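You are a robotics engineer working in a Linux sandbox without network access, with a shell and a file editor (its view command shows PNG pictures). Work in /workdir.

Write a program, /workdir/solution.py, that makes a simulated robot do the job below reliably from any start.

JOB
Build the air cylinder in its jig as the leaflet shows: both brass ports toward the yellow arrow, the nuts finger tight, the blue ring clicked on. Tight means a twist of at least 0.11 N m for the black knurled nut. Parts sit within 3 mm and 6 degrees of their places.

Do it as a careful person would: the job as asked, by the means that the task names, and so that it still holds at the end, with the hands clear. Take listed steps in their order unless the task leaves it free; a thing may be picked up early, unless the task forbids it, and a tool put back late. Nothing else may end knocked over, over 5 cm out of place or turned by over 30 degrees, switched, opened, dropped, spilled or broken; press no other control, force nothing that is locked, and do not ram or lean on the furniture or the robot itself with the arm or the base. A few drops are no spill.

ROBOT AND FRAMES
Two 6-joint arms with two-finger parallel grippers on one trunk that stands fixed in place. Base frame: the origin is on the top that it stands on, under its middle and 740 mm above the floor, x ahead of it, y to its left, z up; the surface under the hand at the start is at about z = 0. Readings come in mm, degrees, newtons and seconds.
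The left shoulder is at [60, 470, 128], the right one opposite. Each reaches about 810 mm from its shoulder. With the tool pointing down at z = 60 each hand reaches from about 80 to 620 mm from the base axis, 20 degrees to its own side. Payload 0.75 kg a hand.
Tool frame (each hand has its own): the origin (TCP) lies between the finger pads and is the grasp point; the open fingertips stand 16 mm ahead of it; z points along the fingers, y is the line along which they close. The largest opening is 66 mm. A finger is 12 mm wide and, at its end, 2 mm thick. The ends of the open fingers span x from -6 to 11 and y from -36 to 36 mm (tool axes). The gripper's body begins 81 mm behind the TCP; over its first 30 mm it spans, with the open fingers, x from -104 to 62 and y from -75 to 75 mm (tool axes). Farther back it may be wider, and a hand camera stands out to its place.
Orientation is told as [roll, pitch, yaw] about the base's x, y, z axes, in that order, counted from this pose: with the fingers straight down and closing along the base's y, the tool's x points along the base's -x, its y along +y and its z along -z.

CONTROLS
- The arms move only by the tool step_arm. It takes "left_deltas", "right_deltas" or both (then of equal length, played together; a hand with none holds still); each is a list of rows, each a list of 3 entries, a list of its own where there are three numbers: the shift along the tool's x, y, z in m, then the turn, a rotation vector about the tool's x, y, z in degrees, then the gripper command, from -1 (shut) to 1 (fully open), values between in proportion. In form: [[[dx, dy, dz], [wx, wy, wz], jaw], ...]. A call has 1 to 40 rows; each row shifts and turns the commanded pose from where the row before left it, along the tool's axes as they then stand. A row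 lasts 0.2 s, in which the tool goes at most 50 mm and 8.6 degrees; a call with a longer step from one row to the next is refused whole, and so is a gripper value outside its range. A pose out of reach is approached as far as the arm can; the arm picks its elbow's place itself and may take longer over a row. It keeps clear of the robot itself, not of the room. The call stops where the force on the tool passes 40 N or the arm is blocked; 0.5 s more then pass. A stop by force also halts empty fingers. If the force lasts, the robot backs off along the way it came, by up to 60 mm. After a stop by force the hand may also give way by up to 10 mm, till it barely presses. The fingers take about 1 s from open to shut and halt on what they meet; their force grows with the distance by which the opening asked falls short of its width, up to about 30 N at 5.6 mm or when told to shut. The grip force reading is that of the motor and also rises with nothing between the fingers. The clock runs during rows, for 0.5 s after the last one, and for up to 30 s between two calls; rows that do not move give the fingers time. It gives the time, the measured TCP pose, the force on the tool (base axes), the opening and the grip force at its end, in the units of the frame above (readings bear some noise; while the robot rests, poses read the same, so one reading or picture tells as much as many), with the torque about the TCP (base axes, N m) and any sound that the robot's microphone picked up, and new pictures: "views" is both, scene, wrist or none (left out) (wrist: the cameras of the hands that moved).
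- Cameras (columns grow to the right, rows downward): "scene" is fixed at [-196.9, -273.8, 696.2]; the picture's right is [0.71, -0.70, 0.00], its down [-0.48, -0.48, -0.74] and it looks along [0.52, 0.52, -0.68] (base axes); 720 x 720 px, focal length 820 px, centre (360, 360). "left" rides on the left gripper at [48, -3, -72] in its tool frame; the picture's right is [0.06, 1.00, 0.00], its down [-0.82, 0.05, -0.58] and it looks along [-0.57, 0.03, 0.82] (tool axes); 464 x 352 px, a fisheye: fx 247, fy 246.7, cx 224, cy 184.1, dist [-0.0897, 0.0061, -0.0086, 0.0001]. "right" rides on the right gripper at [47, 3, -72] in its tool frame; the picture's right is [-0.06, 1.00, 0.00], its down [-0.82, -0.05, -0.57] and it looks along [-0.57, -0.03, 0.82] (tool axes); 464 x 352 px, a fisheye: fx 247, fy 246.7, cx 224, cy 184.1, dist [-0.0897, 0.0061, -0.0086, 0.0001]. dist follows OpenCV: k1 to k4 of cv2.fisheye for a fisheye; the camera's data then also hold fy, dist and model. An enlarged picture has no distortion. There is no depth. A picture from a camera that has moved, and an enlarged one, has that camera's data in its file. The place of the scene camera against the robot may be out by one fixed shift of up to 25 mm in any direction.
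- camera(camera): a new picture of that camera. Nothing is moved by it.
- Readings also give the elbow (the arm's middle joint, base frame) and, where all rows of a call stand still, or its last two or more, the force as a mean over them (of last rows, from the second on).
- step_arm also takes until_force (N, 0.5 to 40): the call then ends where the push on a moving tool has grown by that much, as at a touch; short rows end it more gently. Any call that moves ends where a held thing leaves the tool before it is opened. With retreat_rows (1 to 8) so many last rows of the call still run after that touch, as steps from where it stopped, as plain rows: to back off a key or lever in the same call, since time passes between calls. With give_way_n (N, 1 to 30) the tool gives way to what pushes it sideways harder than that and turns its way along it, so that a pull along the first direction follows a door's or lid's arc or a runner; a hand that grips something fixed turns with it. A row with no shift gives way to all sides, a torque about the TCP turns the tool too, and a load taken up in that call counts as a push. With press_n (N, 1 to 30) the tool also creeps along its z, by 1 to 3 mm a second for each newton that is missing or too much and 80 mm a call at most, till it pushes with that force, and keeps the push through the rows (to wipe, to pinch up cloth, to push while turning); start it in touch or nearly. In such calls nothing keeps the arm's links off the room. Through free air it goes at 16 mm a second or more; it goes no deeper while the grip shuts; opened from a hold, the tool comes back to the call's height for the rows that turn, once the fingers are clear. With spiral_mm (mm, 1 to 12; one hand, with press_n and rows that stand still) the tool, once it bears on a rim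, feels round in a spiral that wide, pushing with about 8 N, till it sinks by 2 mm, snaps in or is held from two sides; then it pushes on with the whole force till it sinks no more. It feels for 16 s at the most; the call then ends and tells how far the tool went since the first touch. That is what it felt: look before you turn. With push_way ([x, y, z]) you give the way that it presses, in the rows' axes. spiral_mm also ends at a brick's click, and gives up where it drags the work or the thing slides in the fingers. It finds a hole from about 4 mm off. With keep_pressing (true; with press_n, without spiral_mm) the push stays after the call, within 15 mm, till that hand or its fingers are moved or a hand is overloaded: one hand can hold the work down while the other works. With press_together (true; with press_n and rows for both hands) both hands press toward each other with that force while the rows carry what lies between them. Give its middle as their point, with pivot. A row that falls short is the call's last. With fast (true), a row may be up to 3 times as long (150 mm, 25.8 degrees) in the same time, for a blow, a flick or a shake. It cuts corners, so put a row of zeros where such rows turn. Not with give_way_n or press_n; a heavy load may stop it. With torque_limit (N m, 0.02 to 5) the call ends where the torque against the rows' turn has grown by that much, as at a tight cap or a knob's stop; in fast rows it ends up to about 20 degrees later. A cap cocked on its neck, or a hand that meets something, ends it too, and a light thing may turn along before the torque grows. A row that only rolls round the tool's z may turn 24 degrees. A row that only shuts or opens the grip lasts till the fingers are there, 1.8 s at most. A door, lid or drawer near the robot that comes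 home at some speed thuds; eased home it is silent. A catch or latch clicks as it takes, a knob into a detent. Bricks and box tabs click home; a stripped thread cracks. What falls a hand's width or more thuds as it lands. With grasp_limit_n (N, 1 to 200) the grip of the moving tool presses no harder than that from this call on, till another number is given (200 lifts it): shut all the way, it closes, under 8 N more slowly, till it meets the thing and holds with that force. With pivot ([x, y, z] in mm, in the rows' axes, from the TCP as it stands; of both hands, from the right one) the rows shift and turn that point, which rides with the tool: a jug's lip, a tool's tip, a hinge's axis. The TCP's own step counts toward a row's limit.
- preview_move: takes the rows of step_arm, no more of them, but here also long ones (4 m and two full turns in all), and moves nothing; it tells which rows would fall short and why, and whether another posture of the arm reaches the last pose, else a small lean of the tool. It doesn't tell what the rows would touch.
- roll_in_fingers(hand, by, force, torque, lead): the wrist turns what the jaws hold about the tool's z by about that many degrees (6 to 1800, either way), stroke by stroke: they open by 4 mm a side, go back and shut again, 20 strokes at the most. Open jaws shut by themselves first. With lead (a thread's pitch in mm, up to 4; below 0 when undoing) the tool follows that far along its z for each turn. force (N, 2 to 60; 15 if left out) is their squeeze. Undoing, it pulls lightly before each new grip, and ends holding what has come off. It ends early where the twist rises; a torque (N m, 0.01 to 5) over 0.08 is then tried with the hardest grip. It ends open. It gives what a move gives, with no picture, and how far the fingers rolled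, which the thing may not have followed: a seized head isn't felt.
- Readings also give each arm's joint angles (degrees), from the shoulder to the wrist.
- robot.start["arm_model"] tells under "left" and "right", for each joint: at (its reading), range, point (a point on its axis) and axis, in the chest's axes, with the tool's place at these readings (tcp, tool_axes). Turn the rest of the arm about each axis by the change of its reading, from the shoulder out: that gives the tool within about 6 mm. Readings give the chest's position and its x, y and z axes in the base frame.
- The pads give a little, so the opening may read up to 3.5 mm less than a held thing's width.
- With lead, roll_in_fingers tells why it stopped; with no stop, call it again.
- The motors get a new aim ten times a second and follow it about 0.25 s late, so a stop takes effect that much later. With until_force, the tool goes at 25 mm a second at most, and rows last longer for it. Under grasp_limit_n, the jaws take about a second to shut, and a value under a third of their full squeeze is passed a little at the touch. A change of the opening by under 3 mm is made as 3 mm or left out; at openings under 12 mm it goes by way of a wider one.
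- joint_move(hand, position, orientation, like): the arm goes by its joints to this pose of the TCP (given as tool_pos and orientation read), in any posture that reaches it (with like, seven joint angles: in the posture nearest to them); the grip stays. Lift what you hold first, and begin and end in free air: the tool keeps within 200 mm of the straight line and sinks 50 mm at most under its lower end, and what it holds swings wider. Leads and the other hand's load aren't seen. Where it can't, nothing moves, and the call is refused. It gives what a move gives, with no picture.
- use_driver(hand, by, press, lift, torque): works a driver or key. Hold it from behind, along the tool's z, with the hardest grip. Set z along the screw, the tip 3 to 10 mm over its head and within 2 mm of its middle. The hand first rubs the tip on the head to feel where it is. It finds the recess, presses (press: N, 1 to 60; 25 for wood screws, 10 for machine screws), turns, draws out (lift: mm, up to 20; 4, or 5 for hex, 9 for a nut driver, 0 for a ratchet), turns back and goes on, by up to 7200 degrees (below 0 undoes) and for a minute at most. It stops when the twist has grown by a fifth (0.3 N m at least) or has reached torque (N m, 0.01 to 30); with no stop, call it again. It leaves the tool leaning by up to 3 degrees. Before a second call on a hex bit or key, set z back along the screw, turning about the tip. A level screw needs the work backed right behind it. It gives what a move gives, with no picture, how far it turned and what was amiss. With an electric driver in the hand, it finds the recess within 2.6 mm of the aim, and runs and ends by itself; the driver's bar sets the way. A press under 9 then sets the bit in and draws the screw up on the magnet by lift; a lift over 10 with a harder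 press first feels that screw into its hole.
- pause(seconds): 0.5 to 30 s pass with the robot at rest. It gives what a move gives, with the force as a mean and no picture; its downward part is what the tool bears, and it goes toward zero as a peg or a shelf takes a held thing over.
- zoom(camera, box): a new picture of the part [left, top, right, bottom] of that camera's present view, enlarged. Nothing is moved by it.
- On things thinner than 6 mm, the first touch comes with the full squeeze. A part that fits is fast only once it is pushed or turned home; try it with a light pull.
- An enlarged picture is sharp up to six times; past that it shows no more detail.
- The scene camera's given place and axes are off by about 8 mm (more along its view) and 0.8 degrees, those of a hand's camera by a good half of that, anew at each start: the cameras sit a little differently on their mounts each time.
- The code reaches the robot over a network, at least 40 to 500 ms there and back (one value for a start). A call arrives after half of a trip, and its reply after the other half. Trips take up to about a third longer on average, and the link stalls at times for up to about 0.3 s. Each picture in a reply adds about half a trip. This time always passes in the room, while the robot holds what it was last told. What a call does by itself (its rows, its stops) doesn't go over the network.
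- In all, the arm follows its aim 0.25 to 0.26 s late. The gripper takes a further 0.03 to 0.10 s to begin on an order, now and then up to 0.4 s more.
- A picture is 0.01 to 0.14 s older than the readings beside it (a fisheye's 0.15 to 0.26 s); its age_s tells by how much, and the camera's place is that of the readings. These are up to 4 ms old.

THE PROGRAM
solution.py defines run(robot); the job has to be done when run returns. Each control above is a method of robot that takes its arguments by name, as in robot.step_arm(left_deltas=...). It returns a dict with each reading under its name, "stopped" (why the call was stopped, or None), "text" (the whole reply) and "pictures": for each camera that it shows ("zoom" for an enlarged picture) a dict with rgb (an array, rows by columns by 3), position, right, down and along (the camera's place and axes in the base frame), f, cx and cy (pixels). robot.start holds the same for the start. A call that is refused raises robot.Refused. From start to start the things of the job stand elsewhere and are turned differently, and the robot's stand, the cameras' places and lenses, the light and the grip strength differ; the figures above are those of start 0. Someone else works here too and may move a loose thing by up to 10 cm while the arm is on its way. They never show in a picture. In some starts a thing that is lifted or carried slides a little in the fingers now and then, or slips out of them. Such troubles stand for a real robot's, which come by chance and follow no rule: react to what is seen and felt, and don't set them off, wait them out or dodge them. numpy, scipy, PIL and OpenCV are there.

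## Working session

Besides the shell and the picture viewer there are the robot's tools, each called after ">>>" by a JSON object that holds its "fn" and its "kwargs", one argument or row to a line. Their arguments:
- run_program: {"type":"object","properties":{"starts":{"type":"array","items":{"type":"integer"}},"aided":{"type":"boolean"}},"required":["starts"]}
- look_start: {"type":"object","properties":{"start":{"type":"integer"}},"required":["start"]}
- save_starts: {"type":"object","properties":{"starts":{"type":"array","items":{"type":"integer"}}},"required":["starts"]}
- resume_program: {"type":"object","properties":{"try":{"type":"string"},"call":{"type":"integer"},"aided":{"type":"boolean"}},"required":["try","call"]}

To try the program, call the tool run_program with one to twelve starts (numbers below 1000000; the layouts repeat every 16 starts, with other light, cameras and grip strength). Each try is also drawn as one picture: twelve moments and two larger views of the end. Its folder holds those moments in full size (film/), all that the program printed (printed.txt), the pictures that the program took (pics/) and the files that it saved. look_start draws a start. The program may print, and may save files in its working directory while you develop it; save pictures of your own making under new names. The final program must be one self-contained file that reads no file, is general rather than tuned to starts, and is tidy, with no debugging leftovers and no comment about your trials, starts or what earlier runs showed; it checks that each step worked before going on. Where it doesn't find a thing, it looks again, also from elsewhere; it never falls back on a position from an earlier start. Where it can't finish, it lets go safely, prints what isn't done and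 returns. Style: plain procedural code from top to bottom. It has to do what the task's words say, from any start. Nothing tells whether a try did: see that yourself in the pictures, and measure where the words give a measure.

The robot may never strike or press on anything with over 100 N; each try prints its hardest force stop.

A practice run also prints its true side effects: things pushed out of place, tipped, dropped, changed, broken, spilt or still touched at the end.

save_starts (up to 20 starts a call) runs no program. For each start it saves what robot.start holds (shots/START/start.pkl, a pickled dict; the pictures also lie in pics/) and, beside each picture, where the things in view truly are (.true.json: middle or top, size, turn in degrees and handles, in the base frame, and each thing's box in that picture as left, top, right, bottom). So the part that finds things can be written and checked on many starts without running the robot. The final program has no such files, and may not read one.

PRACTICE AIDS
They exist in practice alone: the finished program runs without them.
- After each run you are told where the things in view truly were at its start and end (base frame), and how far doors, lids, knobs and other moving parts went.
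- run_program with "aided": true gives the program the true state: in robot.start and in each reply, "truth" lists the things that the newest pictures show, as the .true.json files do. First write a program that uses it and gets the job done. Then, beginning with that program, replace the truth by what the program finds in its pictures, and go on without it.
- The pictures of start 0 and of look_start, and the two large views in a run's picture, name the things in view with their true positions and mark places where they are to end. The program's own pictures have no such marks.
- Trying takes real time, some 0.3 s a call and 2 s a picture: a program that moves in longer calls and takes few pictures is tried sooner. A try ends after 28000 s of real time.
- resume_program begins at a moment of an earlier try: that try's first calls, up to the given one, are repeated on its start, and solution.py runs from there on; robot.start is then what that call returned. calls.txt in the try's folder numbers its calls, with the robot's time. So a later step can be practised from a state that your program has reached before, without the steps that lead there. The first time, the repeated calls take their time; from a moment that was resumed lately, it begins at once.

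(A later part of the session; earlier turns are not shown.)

>>> {"fn": "run_program", "kwargs": {
  "starts": [0,1,3,5,6,7,8,9,10,11,12,13],
  "aided": true
}}

```text
start 0: the program ran to its end; ended at 951 s after 381 calls; force stops 0; side effects: none; picture: runs/023_start0/film.png
truly, at the start (base frame, mm): tie-rod end cap middle [321.0, 376.0, 60.0], turned -72.0 degrees; cylinder barrel middle [154.0, 11.0, 32.0], turned -69.0 degrees; piston middle [241.0, -60.0, 62.0], turned 74.0 degrees; front cap middle [366.0, -167.0, 16.0], turned -13.0 degrees; black knurled nut middle [240.0, 175.0, 8.0], turned -83.0 degrees; black knurled nut middle [406.0, -61.0, 8.0], turned -136.0 degrees; black knurled nut middle [361.0, 196.0, 8.0], turned -135.0 degrees; black knurled nut middle [122.0, 78.0, 8.0], turned 98.0 degrees; blue wiper ring middle [81.0, 86.0, 5.0], turned 83.0 degrees; nut block middle [253.0, 280.0, 5.0], turned -90.0 degrees; brass knurled nut middle [278.0, -285.0, 14.0], turned 90.0 degrees; brass knurled nut middle [318.0, -285.0, 14.0], turned 90.0 degrees; brass knurled nut middle [238.0, -285.0, 14.0], turned 90.0 degrees; nut block middle [278.0, -285.0, 5.0], turned -90.0 degrees; leaflet middle [606.0, 124.0, 133.0], turned -98.0 degrees; studded hub middle [257.0, -383.0, 25.0], turned -76.0 degrees
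truly, at the end (base frame, mm): tie-rod end cap middle [251.0, 35.0, 70.0], turned -91.0 degrees; cylinder barrel middle [253.0, 34.0, 66.0], turned -85.0 degrees; piston middle [253.0, 35.0, 101.0], turned 103.0 degrees; front cap middle [251.0, 34.0, 109.0], turned -90.0 degrees; black knurled nut middle [240.0, 175.0, 8.0], turned -83.0 degrees; black knurled nut middle [406.0, -61.0, 8.0], turned -136.0 degrees; black knurled nut middle [361.0, 196.0, 8.0], turned -135.0 degrees; black knurled nut middle [230.0, 13.0, 130.0], turned 125.0 degrees; blue wiper ring middle [81.0, 86.0, 5.0], turned 83.0 degrees; studded hub middle [257.0, -383.0, 25.0], turned -76.0 degrees; brass knurled nut middle [278.0, -285.0, 14.0], turned 90.0 degrees; nut block middle [253.0, 280.0, 5.0], turned -90.0 degrees; brass knurled nut middle [318.0, -285.0, 14.0], turned 90.0 degrees; nut block middle [278.0, -285.0, 5.0], turned -90.0 degrees; bushed flex ring middle [368.0, -395.0, 7.0], turned -65.0 degrees; leaflet middle [587.0, -525.0, 133.0], turned -90.0 degrees
nut: the nut is not where it was
nut: the nut is not where it was
nut: the nut is not where it was
nut: the nut is not where it was
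nut: the nut is not where it was
nut: the nut is not where it was
nut: the nut is not where it was
Giving up: the nut cannot be fitted.
Not done: nut, nut, nut, nut, ring.

start 1: the program ran to its end; ended at 1343 s after 611 calls; force stops 0; side effects: none; picture: runs/023_start1/film.png
truly, at the start (base frame, mm): tie-rod end cap middle [251.0, 333.0, 60.0], turned 86.0 degrees; cylinder barrel middle [322.0, 112.0, 32.0], turned 87.0 degrees; piston middle [323.0, -109.0, 62.0], turned -12.0 degrees; front cap middle [84.0, -119.0, 16.0], turned -89.0 degrees; black knurled nut middle [340.0, 61.0, 8.0], turned 117.0 degrees; black knurled nut middle [390.0, 200.0, 8.0], turned 4.0 degrees; black knurled nut middle [271.0, 79.0, 8.0], turned -97.0 degrees; black knurled nut middle [418.0, 123.0, 8.0], turned -177.0 degrees; blue wiper ring middle [231.0, -195.0, 5.0], turned 137.0 degrees; nut block middle [253.0, 230.0, 5.0], turned -90.0 degrees; brass knurled nut middle [318.0, -335.0, 14.0], turned 90.0 degrees; brass knurled nut middle [278.0, -335.0, 14.0], turned 90.0 degrees; leaflet middle [594.0, 49.0, 133.0], turned -88.0 degrees; nut block middle [278.0, -335.0, 5.0], turned -90.0 degrees; brass knurled nut middle [238.0, -335.0, 14.0], turned 90.0 degrees; studded hub middle [257.0, -433.0, 25.0], turned -76.0 degrees
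truly, at the end (base frame, mm): tie-rod end cap middle [251.0, -15.0, 70.0], turned -89.0 degrees; cylinder barrel middle [253.0, -15.0, 66.0], turned -31.0 degrees; piston middle [253.0, -15.0, 101.0], turned -32.0 degrees; front cap middle [251.0, -15.0, 109.0], turned -89.0 degrees; black knurled nut middle [251.0, -40.0, 130.0], turned -54.0 degrees; black knurled nut middle [230.0, 7.0, 130.0], turned 87.0 degrees; black knurled nut middle [636.0, -438.0, 11.0], turned 83.0 degrees; black knurled nut middle [418.0, 123.0, 8.0], turned -177.0 degrees; blue wiper ring middle [231.0, -195.0, 5.0], turned 137.0 degrees; studded hub middle [257.0, -433.0, 25.0], turned -76.0 degrees; brass knurled nut middle [238.0, -335.0, 14.0], turned 90.0 degrees; brass knurled nut middle [278.0, -335.0, 14.0], turned 90.0 degrees; brass knurled nut middle [318.0, -335.0, 14.0], turned 90.0 degrees; nut block middle [278.0, -335.0, 5.0], turned -90.0 degrees; bushed flex ring middle [368.0, -445.0, 7.0], turned -65.0 degrees; nut block middle [253.0, 230.0, 5.0], turned -90.0 degrees
nut: the nut is not in its place
nut: the nut is not in its place
nut: the nut is not in its place
nut: the nut is nowhere to be seen
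nut: the nut is nowhere to be seen
nut: the nut is nowhere to be seen
nut: the nut is nowhere to be seen
nut: the nut is nowhere to be seen
Giving up: the nut cannot be fitted.
Not done: nut, nut, nut, nut, ring.

start 3: the program ran to its end; ended at 15 s after 5 calls; force stops 0; side effects: none; picture: runs/023_start3/film.png
truly, at the start (base frame, mm): tie-rod end cap middle [50.0, -95.0, 60.0], turned -76.0 degrees; cylinder barrel middle [146.0, -66.0, 32.0], turned -156.0 degrees; piston middle [374.0, 186.0, 62.0], turned 143.0 degrees; front cap middle [325.0, 88.0, 16.0], turned 35.0 degrees; black knurled nut middle [248.0, -60.0, 8.0], turned -88.0 degrees; black knurled nut middle [108.0, 15.0, 8.0], turned -84.0 degrees; black knurled nut middle [368.0, 274.0, 8.0], turned -26.0 degrees; black knurled nut middle [174.0, 145.0, 8.0], turned -128.0 degrees; blue wiper ring middle [226.0, 190.0, 5.0], turned 2.0 degrees; leaflet middle [536.0, -51.0, 133.0], turned -91.0 degrees; brass knurled nut middle [268.0, -285.0, 14.0], turned 90.0 degrees; brass knurled nut middle [228.0, -285.0, 14.0], turned 90.0 degrees; nut block middle [203.0, 280.0, 5.0], turned -90.0 degrees; nut block middle [228.0, -285.0, 5.0], turned -90.0 degrees; brass knurled nut middle [188.0, -285.0, 14.0], turned 90.0 degrees; studded hub middle [207.0, -383.0, 25.0], turned -76.0 degrees
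truly, at the end (base frame, mm): tie-rod end cap middle [50.0, -95.0, 60.0], turned -76.0 degrees; cylinder barrel middle [146.0, -66.0, 32.0], turned -156.0 degrees; piston middle [374.0, 186.0, 62.0], turned 143.0 degrees; front cap middle [325.0, 88.0, 16.0], turned 35.0 degrees; black knurled nut middle [248.0, -60.0, 8.0], turned -88.0 degrees; black knurled nut middle [108.0, 15.0, 8.0], turned -84.0 degrees; black knurled nut middle [368.0, 274.0, 8.0], turned -26.0 degrees; black knurled nut middle [174.0, 145.0, 8.0], turned -128.0 degrees; blue wiper ring middle [226.0, 190.0, 5.0], turned 2.0 degrees; leaflet middle [536.0, -51.0, 133.0], turned -91.0 degrees; leaflet middle [537.0, -525.0, 133.0], turned -90.0 degrees; nut block middle [203.0, 280.0, 5.0], turned -90.0 degrees; brass knurled nut middle [268.0, -285.0, 14.0], turned 90.0 degrees; bushed flex ring middle [318.0, -395.0, 7.0], turned -65.0 degrees; brass knurled nut middle [228.0, -285.0, 14.0], turned 90.0 degrees; nut block middle [228.0, -285.0, 5.0], turned -90.0 degrees
Giving up: the right hand was stopped in row 30 (right hand): the arm was blocked; the commanded pose is now the measured one.
CRASH

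start 5: the program ran to its end; ended at 640 s after 309 calls; force stops 0; side effects: none; picture: runs/023_start5/film.png
truly, at the start (base frame, mm): tie-rod end cap middle [305.0, 418.0, 60.0], turned -106.0 degrees; cylinder barrel middle [426.0, 3.0, 32.0], turned 33.0 degrees; piston middle [245.0, -69.0, 62.0], turned 10.0 degrees; front cap middle [347.0, -116.0, 16.0], turned -36.0 degrees; black knurled nut middle [319.0, 112.0, 8.0], turned 29.0 degrees; black knurled nut middle [445.0, 216.0, 8.0], turned 88.0 degrees; black knurled nut middle [133.0, 258.0, 8.0], turned -80.0 degrees; black knurled nut middle [362.0, 64.0, 8.0], turned 95.0 degrees; blue wiper ring middle [391.0, -199.0, 5.0], turned -93.0 degrees; nut block middle [253.0, 280.0, 5.0], turned -90.0 degrees; brass knurled nut middle [278.0, -285.0, 14.0], turned 90.0 degrees; brass knurled nut middle [318.0, -285.0, 14.0], turned 90.0 degrees; brass knurled nut middle [238.0, -285.0, 14.0], turned 90.0 degrees; nut block middle [278.0, -285.0, 5.0], turned -90.0 degrees; leaflet middle [594.0, -19.0, 133.0], turned -96.0 degrees; studded hub middle [257.0, -383.0, 25.0], turned -76.0 degrees
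truly, at the end (base frame, mm): tie-rod end cap middle [301.0, 80.0, 39.0], turned -61.0 degrees; cylinder barrel middle [426.0, 3.0, 32.0], turned 33.0 degrees; piston middle [245.0, -69.0, 62.0], turned 10.0 degrees; front cap middle [347.0, -116.0, 16.0], turned -36.0 degrees; black knurled nut middle [313.0, 138.0, 8.0], turned 54.0 degrees; black knurled nut middle [445.0, 216.0, 8.0], turned 88.0 degrees; black knurled nut middle [133.0, 258.0, 8.0], turned -80.0 degrees; black knurled nut middle [368.0, 69.0, 8.0], turned 57.0 degrees; blue wiper ring middle [391.0, -199.0, 5.0], turned -93.0 degrees; studded hub middle [257.0, -383.0, 25.0], turned -76.0 degrees; brass knurled nut middle [238.0, -285.0, 14.0], turned 90.0 degrees; brass knurled nut middle [278.0, -285.0, 14.0], turned 90.0 degrees; bushed flex ring middle [368.0, -395.0, 7.0], turned -65.0 degrees; brass knurled nut middle [318.0, -285.0, 14.0], turned 90.0 degrees; nut block middle [278.0, -285.0, 5.0], turned -90.0 degrees; nut block middle [253.0, 280.0, 5.0], turned -90.0 degrees
nut: the nut is not where it was
end cap: the end cap is caught on its way down
end cap: the end cap is caught on its way down
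end cap: the left hand was stopped in row 5 (left hand): the held thing left the tool; the commanded pose is now the measured one
end cap: the end cap is nowhere to be seen
end cap: the end cap is nowhere to be seen
end cap: the end cap is nowhere to be seen
end cap: the end cap is nowhere to be seen
Giving up: the end cap cannot be fitted.
Not done: end cap, barrel, piston, front cap, nut, nut, nut, nut, ring.

start 6: the program ran to its end; ended at 663 s after 315 calls; force stops 0; side effects: none; picture: runs/023_start6/film.png
truly, at the start (base frame, mm): tie-rod end cap middle [382.0, 37.0, 60.0], turned 50.0 degrees; cylinder barrel middle [364.0, -134.0, 32.0], turned -162.0 degrees; piston middle [256.0, 133.0, 62.0], turned 178.0 degrees; front cap middle [108.0, 74.0, 16.0], turned 164.0 degrees; black knurled nut middle [104.0, 227.0, 8.0], turned -69.0 degrees; black knurled nut middle [143.0, 356.0, 8.0], turned 26.0 degrees; black knurled nut middle [366.0, 267.0, 8.0], turned 69.0 degrees; black knurled nut middle [546.0, 233.0, 8.0], turned -11.0 degrees; blue wiper ring middle [127.0, -45.0, 5.0], turned 10.0 degrees; bushed flex ring middle [368.0, -395.0, 7.0], turned -65.0 degrees; leaflet middle [587.0, -525.0, 133.0], turned -90.0 degrees; studded hub middle [257.0, -383.0, 25.0], turned -76.0 degrees; brass knurled nut middle [318.0, -285.0, 14.0], turned 90.0 degrees; nut block middle [253.0, 280.0, 5.0], turned -90.0 degrees; brass knurled nut middle [278.0, -285.0, 14.0], turned 90.0 degrees; nut block middle [278.0, -285.0, 5.0], turned -90.0 degrees
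truly, at the end (base frame, mm): tie-rod end cap middle [252.0, 35.0, 70.0], turned -90.0 degrees; cylinder barrel middle [254.0, 35.0, 66.0], turned -119.0 degrees; piston middle [254.0, 35.0, 101.0], turned -168.0 degrees; front cap middle [252.0, 34.0, 109.0], turned -90.0 degrees; black knurled nut middle [104.0, 227.0, 8.0], turned -69.0 degrees; black knurled nut middle [143.0, 356.0, 8.0], turned 26.0 degrees; black knurled nut middle [366.0, 267.0, 8.0], turned 69.0 degrees; black knurled nut middle [546.0, 233.0, 8.0], turned -11.0 degrees; blue wiper ring middle [127.0, -45.0, 5.0], turned 10.0 degrees; studded hub middle [257.0, -383.0, 25.0], turned -76.0 degrees; brass knurled nut middle [278.0, -285.0, 14.0], turned 90.0 degrees; brass knurled nut middle [238.0, -285.0, 14.0], turned 90.0 degrees; brass knurled nut middle [318.0, -285.0, 14.0], turned 90.0 degrees; nut block middle [278.0, -285.0, 5.0], turned -90.0 degrees; bushed flex ring middle [368.0, -395.0, 7.0], turned -65.0 degrees; nut block middle [253.0, 280.0, 5.0], turned -90.0 degrees
nut: the nut is not where it was
nut: the nut is not where it was
nut: the nut is not where it was
nut: the nut is not where it was
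nut: the nut is not where it was
nut: the nut is not where it was
nut: the nut is not where it was
Giving up: the nut cannot be fitted.
Not done: nut, nut, nut, nut, ring.

start 7: the program ran to its end; ended at 381 s after 180 calls; force stops 0; side effects: none; picture: runs/023_start7/film.png
truly, at the start (base frame, mm): tie-rod end cap middle [375.0, -86.0, 60.0], turned 74.0 degrees; cylinder barrel middle [396.0, 26.0, 32.0], turned 87.0 degrees; piston middle [255.0, 423.0, 62.0], turned 103.0 degrees; front cap middle [269.0, -126.0, 16.0], turned -148.0 degrees; black knurled nut middle [108.0, 30.0, 8.0], turned -127.0 degrees; black knurled nut middle [92.0, 192.0, 8.0], turned -178.0 degrees; black knurled nut middle [237.0, 104.0, 8.0], turned -35.0 degrees; black knurled nut middle [347.0, 288.0, 8.0], turned 36.0 degrees; blue wiper ring middle [491.0, 64.0, 5.0], turned -58.0 degrees; nut block middle [253.0, 280.0, 5.0], turned -90.0 degrees; brass knurled nut middle [278.0, -285.0, 14.0], turned 90.0 degrees; brass knurled nut middle [318.0, -285.0, 14.0], turned 90.0 degrees; brass knurled nut middle [238.0, -285.0, 14.0], turned 90.0 degrees; nut block middle [278.0, -285.0, 5.0], turned -90.0 degrees; leaflet middle [632.0, -20.0, 133.0], turned -89.0 degrees; studded hub middle [257.0, -383.0, 25.0], turned -76.0 degrees
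truly, at the end (base frame, mm): tie-rod end cap middle [375.0, -86.0, 60.0], turned 74.0 degrees; cylinder barrel middle [396.0, 26.0, 32.0], turned 87.0 degrees; piston middle [255.0, 423.0, 62.0], turned 103.0 degrees; front cap middle [269.0, -126.0, 16.0], turned -148.0 degrees; black knurled nut middle [108.0, 30.0, 8.0], turned -127.0 degrees; black knurled nut middle [92.0, 192.0, 8.0], turned -178.0 degrees; black knurled nut middle [237.0, 104.0, 8.0], turned -35.0 degrees; black knurled nut middle [347.0, 288.0, 8.0], turned 36.0 degrees; blue wiper ring middle [491.0, 64.0, 5.0], turned -58.0 degrees; studded hub middle [257.0, -383.0, 25.0], turned -76.0 degrees; brass knurled nut middle [238.0, -285.0, 14.0], turned 90.0 degrees; brass knurled nut middle [278.0, -285.0, 14.0], turned 90.0 degrees; bushed flex ring middle [368.0, -395.0, 7.0], turned -65.0 degrees; brass knurled nut middle [318.0, -285.0, 14.0], turned 90.0 degrees; nut block middle [278.0, -285.0, 5.0], turned -90.0 degrees; nut block middle [253.0, 280.0, 5.0], turned -90.0 degrees
nut: the nut is not where it was
nut: the nut is not where it was
nut: the nut is not where it was
nut: the nut is not where it was
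nut: the nut is not where it was
nut: the nut is not where it was
nut: the nut is not where it was
Giving up: the nut cannot be fitted.
Not done: end cap, barrel, piston, front cap, nut, nut, nut, nut, ring.

start 8: the program ran to its end; ended at 2972 s after 1226 calls; force stops 0; side effects: none; picture: runs/023_start8/film.png
truly, at the start (base frame, mm): tie-rod end cap middle [223.0, 182.0, 60.0], turned -42.0 degrees; cylinder barrel middle [394.0, 17.0, 32.0], turned 160.0 degrees; piston middle [492.0, 306.0, 62.0], turned -76.0 degrees; front cap middle [302.0, -106.0, 16.0], turned 64.0 degrees; black knurled nut middle [254.0, 443.0, 8.0], turned -31.0 degrees; black knurled nut middle [140.0, 1.0, 8.0], turned -159.0 degrees; black knurled nut middle [143.0, 320.0, 8.0], turned 11.0 degrees; black knurled nut middle [355.0, 348.0, 8.0], turned -70.0 degrees; blue wiper ring middle [173.0, -121.0, 5.0], turned 55.0 degrees; bushed flex ring middle [368.0, -395.0, 7.0], turned -65.0 degrees; leaflet middle [587.0, -525.0, 133.0], turned -90.0 degrees; studded hub middle [257.0, -383.0, 25.0], turned -76.0 degrees; brass knurled nut middle [318.0, -285.0, 14.0], turned 90.0 degrees; brass knurled nut middle [278.0, -285.0, 14.0], turned 90.0 degrees; nut block middle [278.0, -285.0, 5.0], turned -90.0 degrees; brass knurled nut middle [238.0, -285.0, 14.0], turned 90.0 degrees
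truly, at the end (base frame, mm): tie-rod end cap middle [252.0, 35.0, 70.0], turned -90.0 degrees; cylinder barrel middle [254.0, 35.0, 66.0], turned 135.0 degrees; piston middle [254.0, 35.0, 101.0], turned -141.0 degrees; front cap middle [253.0, 36.0, 109.0], turned -90.0 degrees; black knurled nut middle [276.0, 57.0, 130.0], turned 156.0 degrees; black knurled nut middle [232.0, 13.0, 130.0], turned 161.0 degrees; black knurled nut middle [276.0, 13.0, 130.0], turned -54.0 degrees; black knurled nut middle [232.0, 57.0, 130.0], turned -98.0 degrees; blue wiper ring middle [254.0, 36.0, 130.0], turned 67.0 degrees; studded hub middle [257.0, -383.0, 25.0], turned -76.0 degrees; nut block middle [253.0, 280.0, 5.0], turned -90.0 degrees; brass knurled nut middle [238.0, -285.0, 14.0], turned 90.0 degrees; brass knurled nut middle [278.0, -285.0, 14.0], turned 90.0 degrees; brass knurled nut middle [318.0, -285.0, 14.0], turned 90.0 degrees; nut block middle [278.0, -285.0, 5.0], turned -90.0 degrees; bushed flex ring middle [368.0, -395.0, 7.0], turned -65.0 degrees
nut: the left hand was stopped in row 11 (left hand): the arm was blocked (upper arm on something outside); the commanded pose is now the measured one
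nut: a nut does not get tight
ring: the ring does not click on
The cylinder is built.

start 9: the program ran to its end; ended at 765 s after 365 calls; force stops 0; side effects: none; picture: runs/023_start9/film.png
truly, at the start (base frame, mm): tie-rod end cap middle [343.0, 59.0, 60.0], turned -5.0 degrees; cylinder barrel middle [415.0, -19.0, 32.0], turned 106.0 degrees; piston middle [347.0, 227.0, 62.0], turned -24.0 degrees; front cap middle [224.0, -91.0, 16.0], turned 104.0 degrees; black knurled nut middle [248.0, 140.0, 8.0], turned 124.0 degrees; black knurled nut middle [349.0, 343.0, 8.0], turned 41.0 degrees; black knurled nut middle [205.0, 206.0, 8.0], turned -65.0 degrees; black knurled nut middle [289.0, 354.0, 8.0], turned 18.0 degrees; blue wiper ring middle [184.0, 9.0, 5.0], turned 31.0 degrees; nut block middle [253.0, 280.0, 5.0], turned -90.0 degrees; leaflet middle [601.0, -37.0, 133.0], turned -97.0 degrees; brass knurled nut middle [278.0, -285.0, 14.0], turned 90.0 degrees; brass knurled nut middle [318.0, -285.0, 14.0], turned 90.0 degrees; brass knurled nut middle [238.0, -285.0, 14.0], turned 90.0 degrees; nut block middle [278.0, -285.0, 5.0], turned -90.0 degrees; studded hub middle [257.0, -383.0, 25.0], turned -76.0 degrees
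truly, at the end (base frame, mm): tie-rod end cap middle [252.0, 35.0, 70.0], turned -90.0 degrees; cylinder barrel middle [254.0, 34.0, 66.0], turned 135.0 degrees; piston middle [254.0, 34.0, 101.0], turned -68.0 degrees; front cap middle [252.0, 34.0, 109.0], turned -89.0 degrees; black knurled nut middle [248.0, 140.0, 8.0], turned 124.0 degrees; black knurled nut middle [349.0, 343.0, 8.0], turned 41.0 degrees; black knurled nut middle [205.0, 206.0, 8.0], turned -65.0 degrees; black knurled nut middle [289.0, 354.0, 8.0], turned 18.0 degrees; blue wiper ring middle [108.0, 65.0, 5.0], turned 106.0 degrees; studded hub middle [257.0, -383.0, 25.0], turned -76.0 degrees; nut block middle [253.0, 280.0, 5.0], turned -90.0 degrees; brass knurled nut middle [278.0, -285.0, 14.0], turned 90.0 degrees; brass knurled nut middle [238.0, -285.0, 14.0], turned 90.0 degrees; bushed flex ring middle [368.0, -395.0, 7.0], turned -65.0 degrees; brass knurled nut middle [318.0, -285.0, 14.0], turned 90.0 degrees; nut block middle [278.0, -285.0, 5.0], turned -90.0 degrees
end cap: the end cap is caught on its way down
nut: the nut is not where it was
nut: the nut is not where it was
nut: the nut is not where it was
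nut: the nut is not where it was
nut: the nut is not where it was
nut: the nut is not where it was
nut: the nut is not where it was
Giving up: the nut cannot be fitted.
Not done: nut, nut, nut, nut, ring.

start 10: the program ran to its end; ended at 790 s after 337 calls; force stops 0; side effects: none; picture: runs/023_start10/film.png
truly, at the start (base frame, mm): tie-rod end cap middle [71.0, 99.0, 60.0], turned 75.0 degrees; cylinder barrel middle [349.0, 134.0, 32.0], turned 7.0 degrees; piston middle [117.0, 178.0, 62.0], turned 15.0 degrees; front cap middle [196.0, -192.0, 16.0], turned 106.0 degrees; black knurled nut middle [103.0, 237.0, 8.0], turned 105.0 degrees; black knurled nut middle [313.0, 258.0, 8.0], turned 50.0 degrees; black knurled nut middle [267.0, 369.0, 8.0], turned -144.0 degrees; black knurled nut middle [317.0, -46.0, 8.0], turned -28.0 degrees; blue wiper ring middle [288.0, 30.0, 5.0], turned 178.0 degrees; leaflet middle [537.0, -525.0, 133.0], turned -90.0 degrees; bushed flex ring middle [318.0, -395.0, 7.0], turned -65.0 degrees; studded hub middle [207.0, -383.0, 25.0], turned -76.0 degrees; brass knurled nut middle [268.0, -285.0, 14.0], turned 90.0 degrees; brass knurled nut middle [228.0, -285.0, 14.0], turned 90.0 degrees; nut block middle [203.0, 280.0, 5.0], turned -90.0 degrees; nut block middle [228.0, -285.0, 5.0], turned -90.0 degrees
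truly, at the end (base frame, mm): tie-rod end cap middle [202.0, 35.0, 70.0], turned -90.0 degrees; cylinder barrel middle [204.0, 35.0, 66.0], turned -43.0 degrees; piston middle [204.0, 34.0, 101.0], turned 0.0 degrees; front cap middle [203.0, 35.0, 109.0], turned -90.0 degrees; black knurled nut middle [103.0, 237.0, 8.0], turned 105.0 degrees; black knurled nut middle [313.0, 258.0, 8.0], turned 50.0 degrees; black knurled nut middle [267.0, 369.0, 8.0], turned -144.0 degrees; black knurled nut middle [317.0, -46.0, 8.0], turned -28.0 degrees; blue wiper ring middle [288.0, 30.0, 5.0], turned 178.0 degrees; studded hub middle [207.0, -383.0, 25.0], turned -76.0 degrees; bushed flex ring middle [318.0, -395.0, 7.0], turned -65.0 degrees; brass knurled nut middle [268.0, -285.0, 14.0], turned 90.0 degrees; brass knurled nut middle [228.0, -285.0, 14.0], turned 90.0 degrees; brass knurled nut middle [188.0, -285.0, 14.0], turned 90.0 degrees; nut block middle [228.0, -285.0, 5.0], turned -90.0 degrees; nut block middle [203.0, 280.0, 5.0], turned -90.0 degrees
end cap: the left hand has no free way
nut: the nut is not where it was
nut: the nut is not where it was
nut: the nut is not where it was
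nut: the nut is not where it was
nut: the nut is not where it was
nut: the nut is not where it was
nut: the nut is not where it was
Giving up: the nut cannot be fitted.
Not done: nut, nut, nut, nut, ring.

start 11: the program ran to its end; ended at 693 s after 299 calls; force stops 0; side effects: none; picture: runs/023_start11/film.png
truly, at the start (base frame, mm): tie-rod end cap middle [390.0, -46.0, 60.0], turned -67.0 degrees; cylinder barrel middle [293.0, -156.0, 32.0], turned -13.0 degrees; piston middle [223.0, 388.0, 62.0], turned -66.0 degrees; front cap middle [176.0, -132.0, 16.0], turned 76.0 degrees; black knurled nut middle [261.0, 159.0, 8.0], turned 28.0 degrees; black knurled nut middle [155.0, 42.0, 8.0], turned -130.0 degrees; black knurled nut middle [142.0, 106.0, 8.0], turned -159.0 degrees; black knurled nut middle [361.0, 134.0, 8.0], turned 113.0 degrees; blue wiper ring middle [396.0, 89.0, 5.0], turned 130.0 degrees; brass knurled nut middle [278.0, -285.0, 14.0], turned 90.0 degrees; brass knurled nut middle [318.0, -285.0, 14.0], turned 90.0 degrees; brass knurled nut middle [238.0, -285.0, 14.0], turned 90.0 degrees; nut block middle [278.0, -285.0, 5.0], turned -90.0 degrees; leaflet middle [591.0, 68.0, 133.0], turned -92.0 degrees; nut block middle [253.0, 280.0, 5.0], turned -90.0 degrees; studded hub middle [257.0, -383.0, 25.0], turned -76.0 degrees
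truly, at the end (base frame, mm): tie-rod end cap middle [252.0, 35.0, 70.0], turned -91.0 degrees; cylinder barrel middle [254.0, 35.0, 66.0], turned 16.0 degrees; piston middle [254.0, 35.0, 101.0], turned -82.0 degrees; front cap middle [252.0, 35.0, 109.0], turned -91.0 degrees; black knurled nut middle [261.0, 159.0, 8.0], turned 28.0 degrees; black knurled nut middle [155.0, 42.0, 8.0], turned -130.0 degrees; black knurled nut middle [142.0, 106.0, 8.0], turned -159.0 degrees; black knurled nut middle [361.0, 134.0, 8.0], turned 113.0 degrees; blue wiper ring middle [396.0, 89.0, 5.0], turned 130.0 degrees; studded hub middle [257.0, -383.0, 25.0], turned -76.0 degrees; brass knurled nut middle [238.0, -285.0, 14.0], turned 90.0 degrees; brass knurled nut middle [278.0, -285.0, 14.0], turned 90.0 degrees; brass knurled nut middle [318.0, -285.0, 14.0], turned 90.0 degrees; bushed flex ring middle [368.0, -395.0, 7.0], turned -65.0 degrees; nut block middle [278.0, -285.0, 5.0], turned -90.0 degrees; nut block middle [253.0, 280.0, 5.0], turned -90.0 degrees
nut: the nut is not where it was
nut: the nut is not where it was
nut: the nut is not where it was
nut: the nut is not where it was
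nut: the nut is not where it was
nut: the nut is not where it was
nut: the nut is not where it was
Giving up: the nut cannot be fitted.
Not done: nut, nut, nut, nut, ring.

start 12: the program ran to its end; ended at 1014 s after 411 calls; force stops 0; side effects: none; picture: runs/023_start12/film.png
truly, at the start (base frame, mm): tie-rod end cap middle [291.0, 154.0, 60.0], turned 58.0 degrees; cylinder barrel middle [368.0, -19.0, 32.0], turned 115.0 degrees; piston middle [84.0, 77.0, 62.0], turned 102.0 degrees; front cap middle [427.0, 88.0, 16.0], turned 72.0 degrees; black knurled nut middle [346.0, 45.0, 8.0], turned -144.0 degrees; black knurled nut middle [305.0, -66.0, 8.0], turned 44.0 degrees; black knurled nut middle [180.0, 266.0, 8.0], turned -38.0 degrees; black knurled nut middle [185.0, 205.0, 8.0], turned 11.0 degrees; blue wiper ring middle [192.0, -166.0, 5.0], turned 44.0 degrees; brass knurled nut middle [318.0, -285.0, 14.0], turned 90.0 degrees; brass knurled nut middle [278.0, -285.0, 14.0], turned 90.0 degrees; leaflet middle [602.0, 57.0, 133.0], turned -84.0 degrees; nut block middle [278.0, -285.0, 5.0], turned -90.0 degrees; brass knurled nut middle [238.0, -285.0, 14.0], turned 90.0 degrees; nut block middle [253.0, 280.0, 5.0], turned -90.0 degrees; studded hub middle [257.0, -383.0, 25.0], turned -76.0 degrees
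truly, at the end (base frame, mm): tie-rod end cap middle [251.0, 35.0, 70.0], turned -92.0 degrees; cylinder barrel middle [253.0, 35.0, 66.0], turned 83.0 degrees; piston middle [253.0, 35.0, 101.0], turned 100.0 degrees; front cap middle [252.0, 35.0, 110.0], turned -92.0 degrees; black knurled nut middle [346.0, 45.0, 8.0], turned -144.0 degrees; black knurled nut middle [230.0, 14.0, 130.0], turned -29.0 degrees; black knurled nut middle [180.0, 266.0, 8.0], turned -38.0 degrees; black knurled nut middle [185.0, 205.0, 8.0], turned 11.0 degrees; blue wiper ring middle [192.0, -166.0, 5.0], turned 44.0 degrees; studded hub middle [257.0, -383.0, 25.0], turned -76.0 degrees; brass knurled nut middle [278.0, -285.0, 14.0], turned 90.0 degrees; brass knurled nut middle [238.0, -285.0, 14.0], turned 90.0 degrees; bushed flex ring middle [368.0, -395.0, 7.0], turned -65.0 degrees; brass knurled nut middle [318.0, -285.0, 14.0], turned 90.0 degrees; nut block middle [253.0, 280.0, 5.0], turned -90.0 degrees; nut block middle [278.0, -285.0, 5.0], turned -90.0 degrees
end cap: the left hand was stopped in row 12 (left hand): the held thing left the tool; the commanded pose is now the measured one
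front cap: the left hand was stopped in row 7 (left hand): the held thing left the tool; the commanded pose is now the measured one
nut: the nut is not where it was
nut: the nut is not where it was
nut: the nut is not where it was
nut: the nut is not where it was
nut: the nut is not where it was
nut: the nut is not where it was
nut: the nut is not where it was
Giving up: the nut cannot be fitted.
Not done: nut, nut, nut, nut, ring.

start 13: the program ran to its end; ended at 837 s after 348 calls; force stops 0; side effects: none; picture: runs/023_start13/film.png
truly, at the start (base frame, mm): tie-rod end cap middle [353.0, -28.0, 60.0], turned -180.0 degrees; cylinder barrel middle [272.0, -213.0, 32.0], turned 99.0 degrees; piston middle [84.0, 233.0, 62.0], turned 48.0 degrees; front cap middle [80.0, -83.0, 16.0], turned -78.0 degrees; black knurled nut middle [266.0, 147.0, 8.0], turned -57.0 degrees; black knurled nut middle [281.0, -97.0, 8.0], turned 167.0 degrees; black knurled nut middle [142.0, 232.0, 8.0], turned 42.0 degrees; black knurled nut middle [286.0, 191.0, 8.0], turned 175.0 degrees; blue wiper ring middle [339.0, 129.0, 5.0], turned 86.0 degrees; bushed flex ring middle [368.0, -395.0, 7.0], turned -65.0 degrees; leaflet middle [587.0, -525.0, 133.0], turned -90.0 degrees; studded hub middle [257.0, -383.0, 25.0], turned -76.0 degrees; brass knurled nut middle [318.0, -285.0, 14.0], turned 90.0 degrees; brass knurled nut middle [278.0, -285.0, 14.0], turned 90.0 degrees; nut block middle [278.0, -285.0, 5.0], turned -90.0 degrees; brass knurled nut middle [238.0, -285.0, 14.0], turned 90.0 degrees
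truly, at the end (base frame, mm): tie-rod end cap middle [252.0, 35.0, 70.0], turned -89.0 degrees; cylinder barrel middle [254.0, 35.0, 66.0], turned 143.0 degrees; piston middle [254.0, 35.0, 101.0], turned 50.0 degrees; front cap middle [252.0, 35.0, 109.0], turned -89.0 degrees; black knurled nut middle [266.0, 147.0, 8.0], turned -57.0 degrees; black knurled nut middle [281.0, -97.0, 8.0], turned 167.0 degrees; black knurled nut middle [142.0, 232.0, 8.0], turned 42.0 degrees; black knurled nut middle [286.0, 191.0, 8.0], turned 175.0 degrees; blue wiper ring middle [339.0, 129.0, 5.0], turned 86.0 degrees; studded hub middle [257.0, -383.0, 25.0], turned -76.0 degrees; brass knurled nut middle [238.0, -285.0, 14.0], turned 90.0 degrees; brass knurled nut middle [278.0, -285.0, 14.0], turned 90.0 degrees; brass knurled nut middle [318.0, -285.0, 14.0], turned 90.0 degrees; nut block middle [278.0, -285.0, 5.0], turned -90.0 degrees; nut block middle [253.0, 280.0, 5.0], turned -90.0 degrees; bushed flex ring middle [368.0, -395.0, 7.0], turned -65.0 degrees
front cap: the work cannot be made out
nut: the nut is not where it was
nut: the nut is not where it was
nut: the nut is not where it was
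nut: the nut is not where it was
nut: the nut is not where it was
nut: the nut is not where it was
nut: the nut is not where it was
Giving up: the nut cannot be fitted.
Not done: nut, nut, nut, nut, ring.
```

```bash
cd /workdir && for s in 0 6 7 11; do echo "== $s"; grep -E "sight nut|TROUBLE" runs/023_start$s/log.txt | head -5 | cut -c1-150; done; grep -A12 CRASH runs/023_start3/log.txt | tail -8; head -5 runs/023_start3/log.txt | cut -c1-250; grep -h "sight " runs/023_start*/log.txt | awk '{k=$3; v=($3=="end"||$3=="front")?$6:$5; a[k]=a[k]" "v} END{for(k in a) print k, a[k]}'
```

```text
== 0
[498]    sight nut 72 0.93 [ 0.7  0.9 -0.9] [ 0. -0. -0.]
[512]    sight nut 73 0.92 [-0.3  0.3  0.8] [ 0. -0. -0.]
[723]    sight nut 82 0.91 [-0.4  0.7 -0.3] [0. 0. 0.]
[730]    sight nut 83 0.0 [-0.   0.  -0.1] [0. 0. 0.]
[730] TROUBLE pick nut | the nut is not where it was | call 265
== 6
[458]    sight nut 70 0.9 [0.5 0.9 0.5] [ 0. -0. -0.]
[463]    sight nut 71 0.0 [-0.1  0.  -0.5] [-0.  0. -0.]
[463] TROUBLE pick nut | the nut is not where it was | call 198
[488]    sight nut 78 0.89 [0.6 2.4 0.9] [0. 0. 0.]
[493]    sight nut 79 0.0 [-0.1 -0.1 -0.6] [-0. -0.  0.]
== 7
[161]    sight nut 41 0.97 [-0.1 -2.4 -5.6] [ 0. -0.  0.]
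[167]    sight nut 42 0.0 [-0.1  1.5  3.3] [-0.  0.  0.]
[167] TROUBLE pick nut | the nut is not where it was | call 71
[196]    sight nut 49 0.0 [ 0.  -1.3 -3. ] [-0.  0. -0.]
[196] TROUBLE pick nut | the nut is not where it was | call 86
== 11
[459]    sight nut 69 0.86 [0.1 1.  0.1] [ 0. -0.  0.]
[467]    sight nut 70 0.0 [0.1 0.2 0.2] [-0.  0. -0.]
[467] TROUBLE pick nut | the nut is not where it was | call 184
[496]    sight nut 77 0.91 [-0.1  1.  -0.5] [ 0. -0. -0.]
[502]    sight nut 78 0.0 [-0.3  0.4  0.2] [-0. -0. -0.]
    recover(robot)
    ~~~~~~~^^^^^^^
  File "solution.py", line 1388, in recover
    rise(robot, hand)
    ~~~~^^^^^^^^^^^^^
  File "solution.py", line 1349, in rise
    tops = [pose[2, 3] + solid["edges"][:, 2].max() for solid, pose in standing() if norm(pose[:2, 3] - tips[:2]) < 60]
                                                                                          ~~~~^^^^^^^
[5]    travel right [ 260. -400.  240.] top 237.0 room 78.8
[12]    call right {} F [-2.6, -0.8, -4.0] gap 65.9 [ 502.8 -262.1  321.2] right joints allow a turn about the tool's z of: [0.0, 0.0] | stops so far: 1 | stopped in row 30 (right hand): the arm was blocked; the commanded pose is now the measured one
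[14] CRASH Traceback (most recent call last):
  File "solution.py", line 1813, in run
    plain_run(robot)
end  0.81 0.84 0.83 0.89 0.84 0.87 0.87 0.92 0.89 0.92 0.87 0.92 0.88 0.91 0.88 0.9 0.9 0.94 0.9 0.91 0.9 0.88 0.8 0.89 0.87 0.93 0.9 0.92
barrel  0.7 0.77 0.74 0.77 0.76 0.71 0.66 0.71 0.72 0.7 0.75 0.77 0.72 0.76 0.79 0.68 0.64 0.7
front  0.9 0.83 0.92 0.89 0.86 0.78 0.92 0.89 0.83 0.9 0.88 0.94 0.93 0.95 0.93 0.92 0.86 0.86 0.86 0.82 0.93 0.92
nut  0.93 0.92 0.91 0.0 0.89 0.0 0.92 0.0 0.91 0.0 0.96 0.0 0.89 0.0 0.91 0.0 0.85 0.93 0.88 0.99 0.88 0.89 0.92 0.95 0.5 0.58 0.86 0.0 0.93 0.0 0.92 0.0 0.89 0.0 0.93 0.0 0.9 0.0 0.9 0.0 0.86 0.0 0.91 0.0 0.89 0.0 0.92 0.0 0.85 0.0 0.86 0.0 0.85 0.0 0.97 1.0 0.92 0.0 0.88 0.0 0.89 0.0 0.88 0.0 0.86 0.0 0.91 0.0 0.9 0.0 0.86 0.0 0.92 0.0 0.93 0.0 0.88 0.0 0.89 0.0 0.88 0.0 0.93 0.0 0.0 0.9 0.0 0.89 0.0 0.9 0.0 0.86 0.0 0.88 0.0 0.9 0.0 0.86 0.0 0.97 0.0 0.0 0.95 0.0 0.95 0.0 0.93 0.0 0.0 0.97 0.0 0.93 0.92 0.93 0.96 0.9 0.99 0.86 0.96 0.92 0.95 0.92 0.0 0.89 0.0 0.92 0.0 0.89 0.0 0.92 0.0 0.87 0.0 0.87 0.0
piston  0.58 0.8 0.88 0.86 0.82 0.93 0.59 0.87 0.9 0.95 0.93 0.91 0.81 0.9 0.72 0.8 0.88 0.9
ring  0.96 0.99 0.99 0.99
```

```bash
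cd /workdir && for d in runs/023_start*; do echo $d $(stat -c '%w' $d/snap_survey.pkl 2>/dev/null | cut -c12-19) $(stat -c '%y' $d/snap_survey.pkl 2>/dev/null| cut -c12-19) $(stat -c '%y' $d/log.txt | cut -c12-19) $(stat -c '%y' $d/film.png | cut -c12-19) $(grep END $d/log.txt | sed 's/END.*cpu/cpu/') $(ls $d/pics | grep -c png) $(wc -l < $d/calls.txt); done; head -8 runs/023_start8/calls.txt | cut -c1-200; ls -la --time-style=full-iso runs/023_start8/snap* | awk '{print $7,$9}' | sort; grep SNAP runs/023_start8/log.txt
```

```text
runs/023_start0 11:34:39 11:34:39 11:54:52 00:00:00 [950] cpu 112 143 381
runs/023_start1 11:35:18 11:35:18 12:07:02 00:00:00 [1342] cpu 152 267 611
runs/023_start10 11:35:34 11:35:34 11:50:34 00:00:00 [789] cpu 111 134 337
runs/023_start11 11:34:59 11:34:59 11:48:36 00:00:00 [693] cpu 113 130 299
runs/023_start12 11:34:29 11:34:29 11:56:15 00:00:00 [1014] cpu 130 164 411
runs/023_start13 11:35:18 11:35:18 11:51:04 00:00:00 [837] cpu 107 138 348
runs/023_start3 11:27:08 00:00:00 3 5
runs/023_start5 11:33:06 11:33:06 11:47:26 00:00:00 [640] cpu 160 180 309
runs/023_start6 11:35:27 11:35:27 11:48:29 00:00:00 [662] cpu 106 131 315
runs/023_start7 11:35:31 11:35:31 11:42:20 00:00:00 [381] cpu 105 100 180
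runs/023_start8 11:35:44 11:35:44 13:07:07 00:00:00 [2971] cpu 163 197 1226
runs/023_start9 11:34:58 11:34:58 11:50:11 00:00:00 [765] cpu 114 146 365
1 5.5 s step_arm
2 10.8 s step_arm
3 11.3 s zoom
4 12.1 s zoom
5 16.6 s step_arm
6 17.3 s zoom
7 24.0 s step_arm
8 24.7 s zoom
11:35:44.103177886 runs/023_start8/snap_survey.pkl
11:35:44.109428880 runs/023_start8/snap_clear_jig4.pkl
11:35:44.111917387 runs/023_start8/snap_clear_jig5.pkl
11:35:44.114308369 runs/023_start8/snap_clear_jig6.pkl
11:35:44.116644283 runs/023_start8/snap_clear_jig7.pkl
11:35:44.118943273 runs/023_start8/snap_clear_jig8.pkl
11:38:37.772690500 runs/023_start8/snap_fit_part0.pkl
11:41:22.891214070 runs/023_start8/snap_fit_part1.pkl
11:43:58.016711508 runs/023_start8/snap_fit_part2.pkl
11:46:02.332266562 runs/023_start8/snap_fit_part3.pkl
11:51:22.082476864 runs/023_start8/snap_fit_part4.pkl
11:58:05.109609207 runs/023_start8/snap_fit_part5.pkl
12:05:12.047238817 runs/023_start8/snap_fit_part6.pkl
12:11:12.636454397 runs/023_start8/snap_fit_part7.pkl
12:29:40.470525441 runs/023_start8/snap_fasten4.pkl
12:34:17.610933763 runs/023_start8/snap_fasten5.pkl
12:41:53.290809533 runs/023_start8/snap_fasten6.pkl
12:56:37.873007302 runs/023_start8/snap_fasten7.pkl
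13:06:49.876579480 runs/023_start8/snap_fasten8.pkl
[149] SNAP survey call 64
[149] SNAP clear_jig4 call 64
[149] SNAP clear_jig5 call 64
[149] SNAP clear_jig6 call 64
[149] SNAP clear_jig7 call 64
[149] SNAP clear_jig8 call 64
[284] SNAP fit_part0 call 98
[381] SNAP fit_part1 call 135
[483] SNAP fit_part2 call 171
[586] SNAP fit_part3 call 206
[833] SNAP fit_part4 call 274
[1029] SNAP fit_part5 call 317
[1246] SNAP fit_part6 call 368
[1418] SNAP fit_part7 call 412
[1766] SNAP fasten4 call 606
[1873] SNAP fasten5 call 665
[2069] SNAP fasten6 call 767
[2589] SNAP fasten7 call 1042
[2957] SNAP fasten8 call 1221
```

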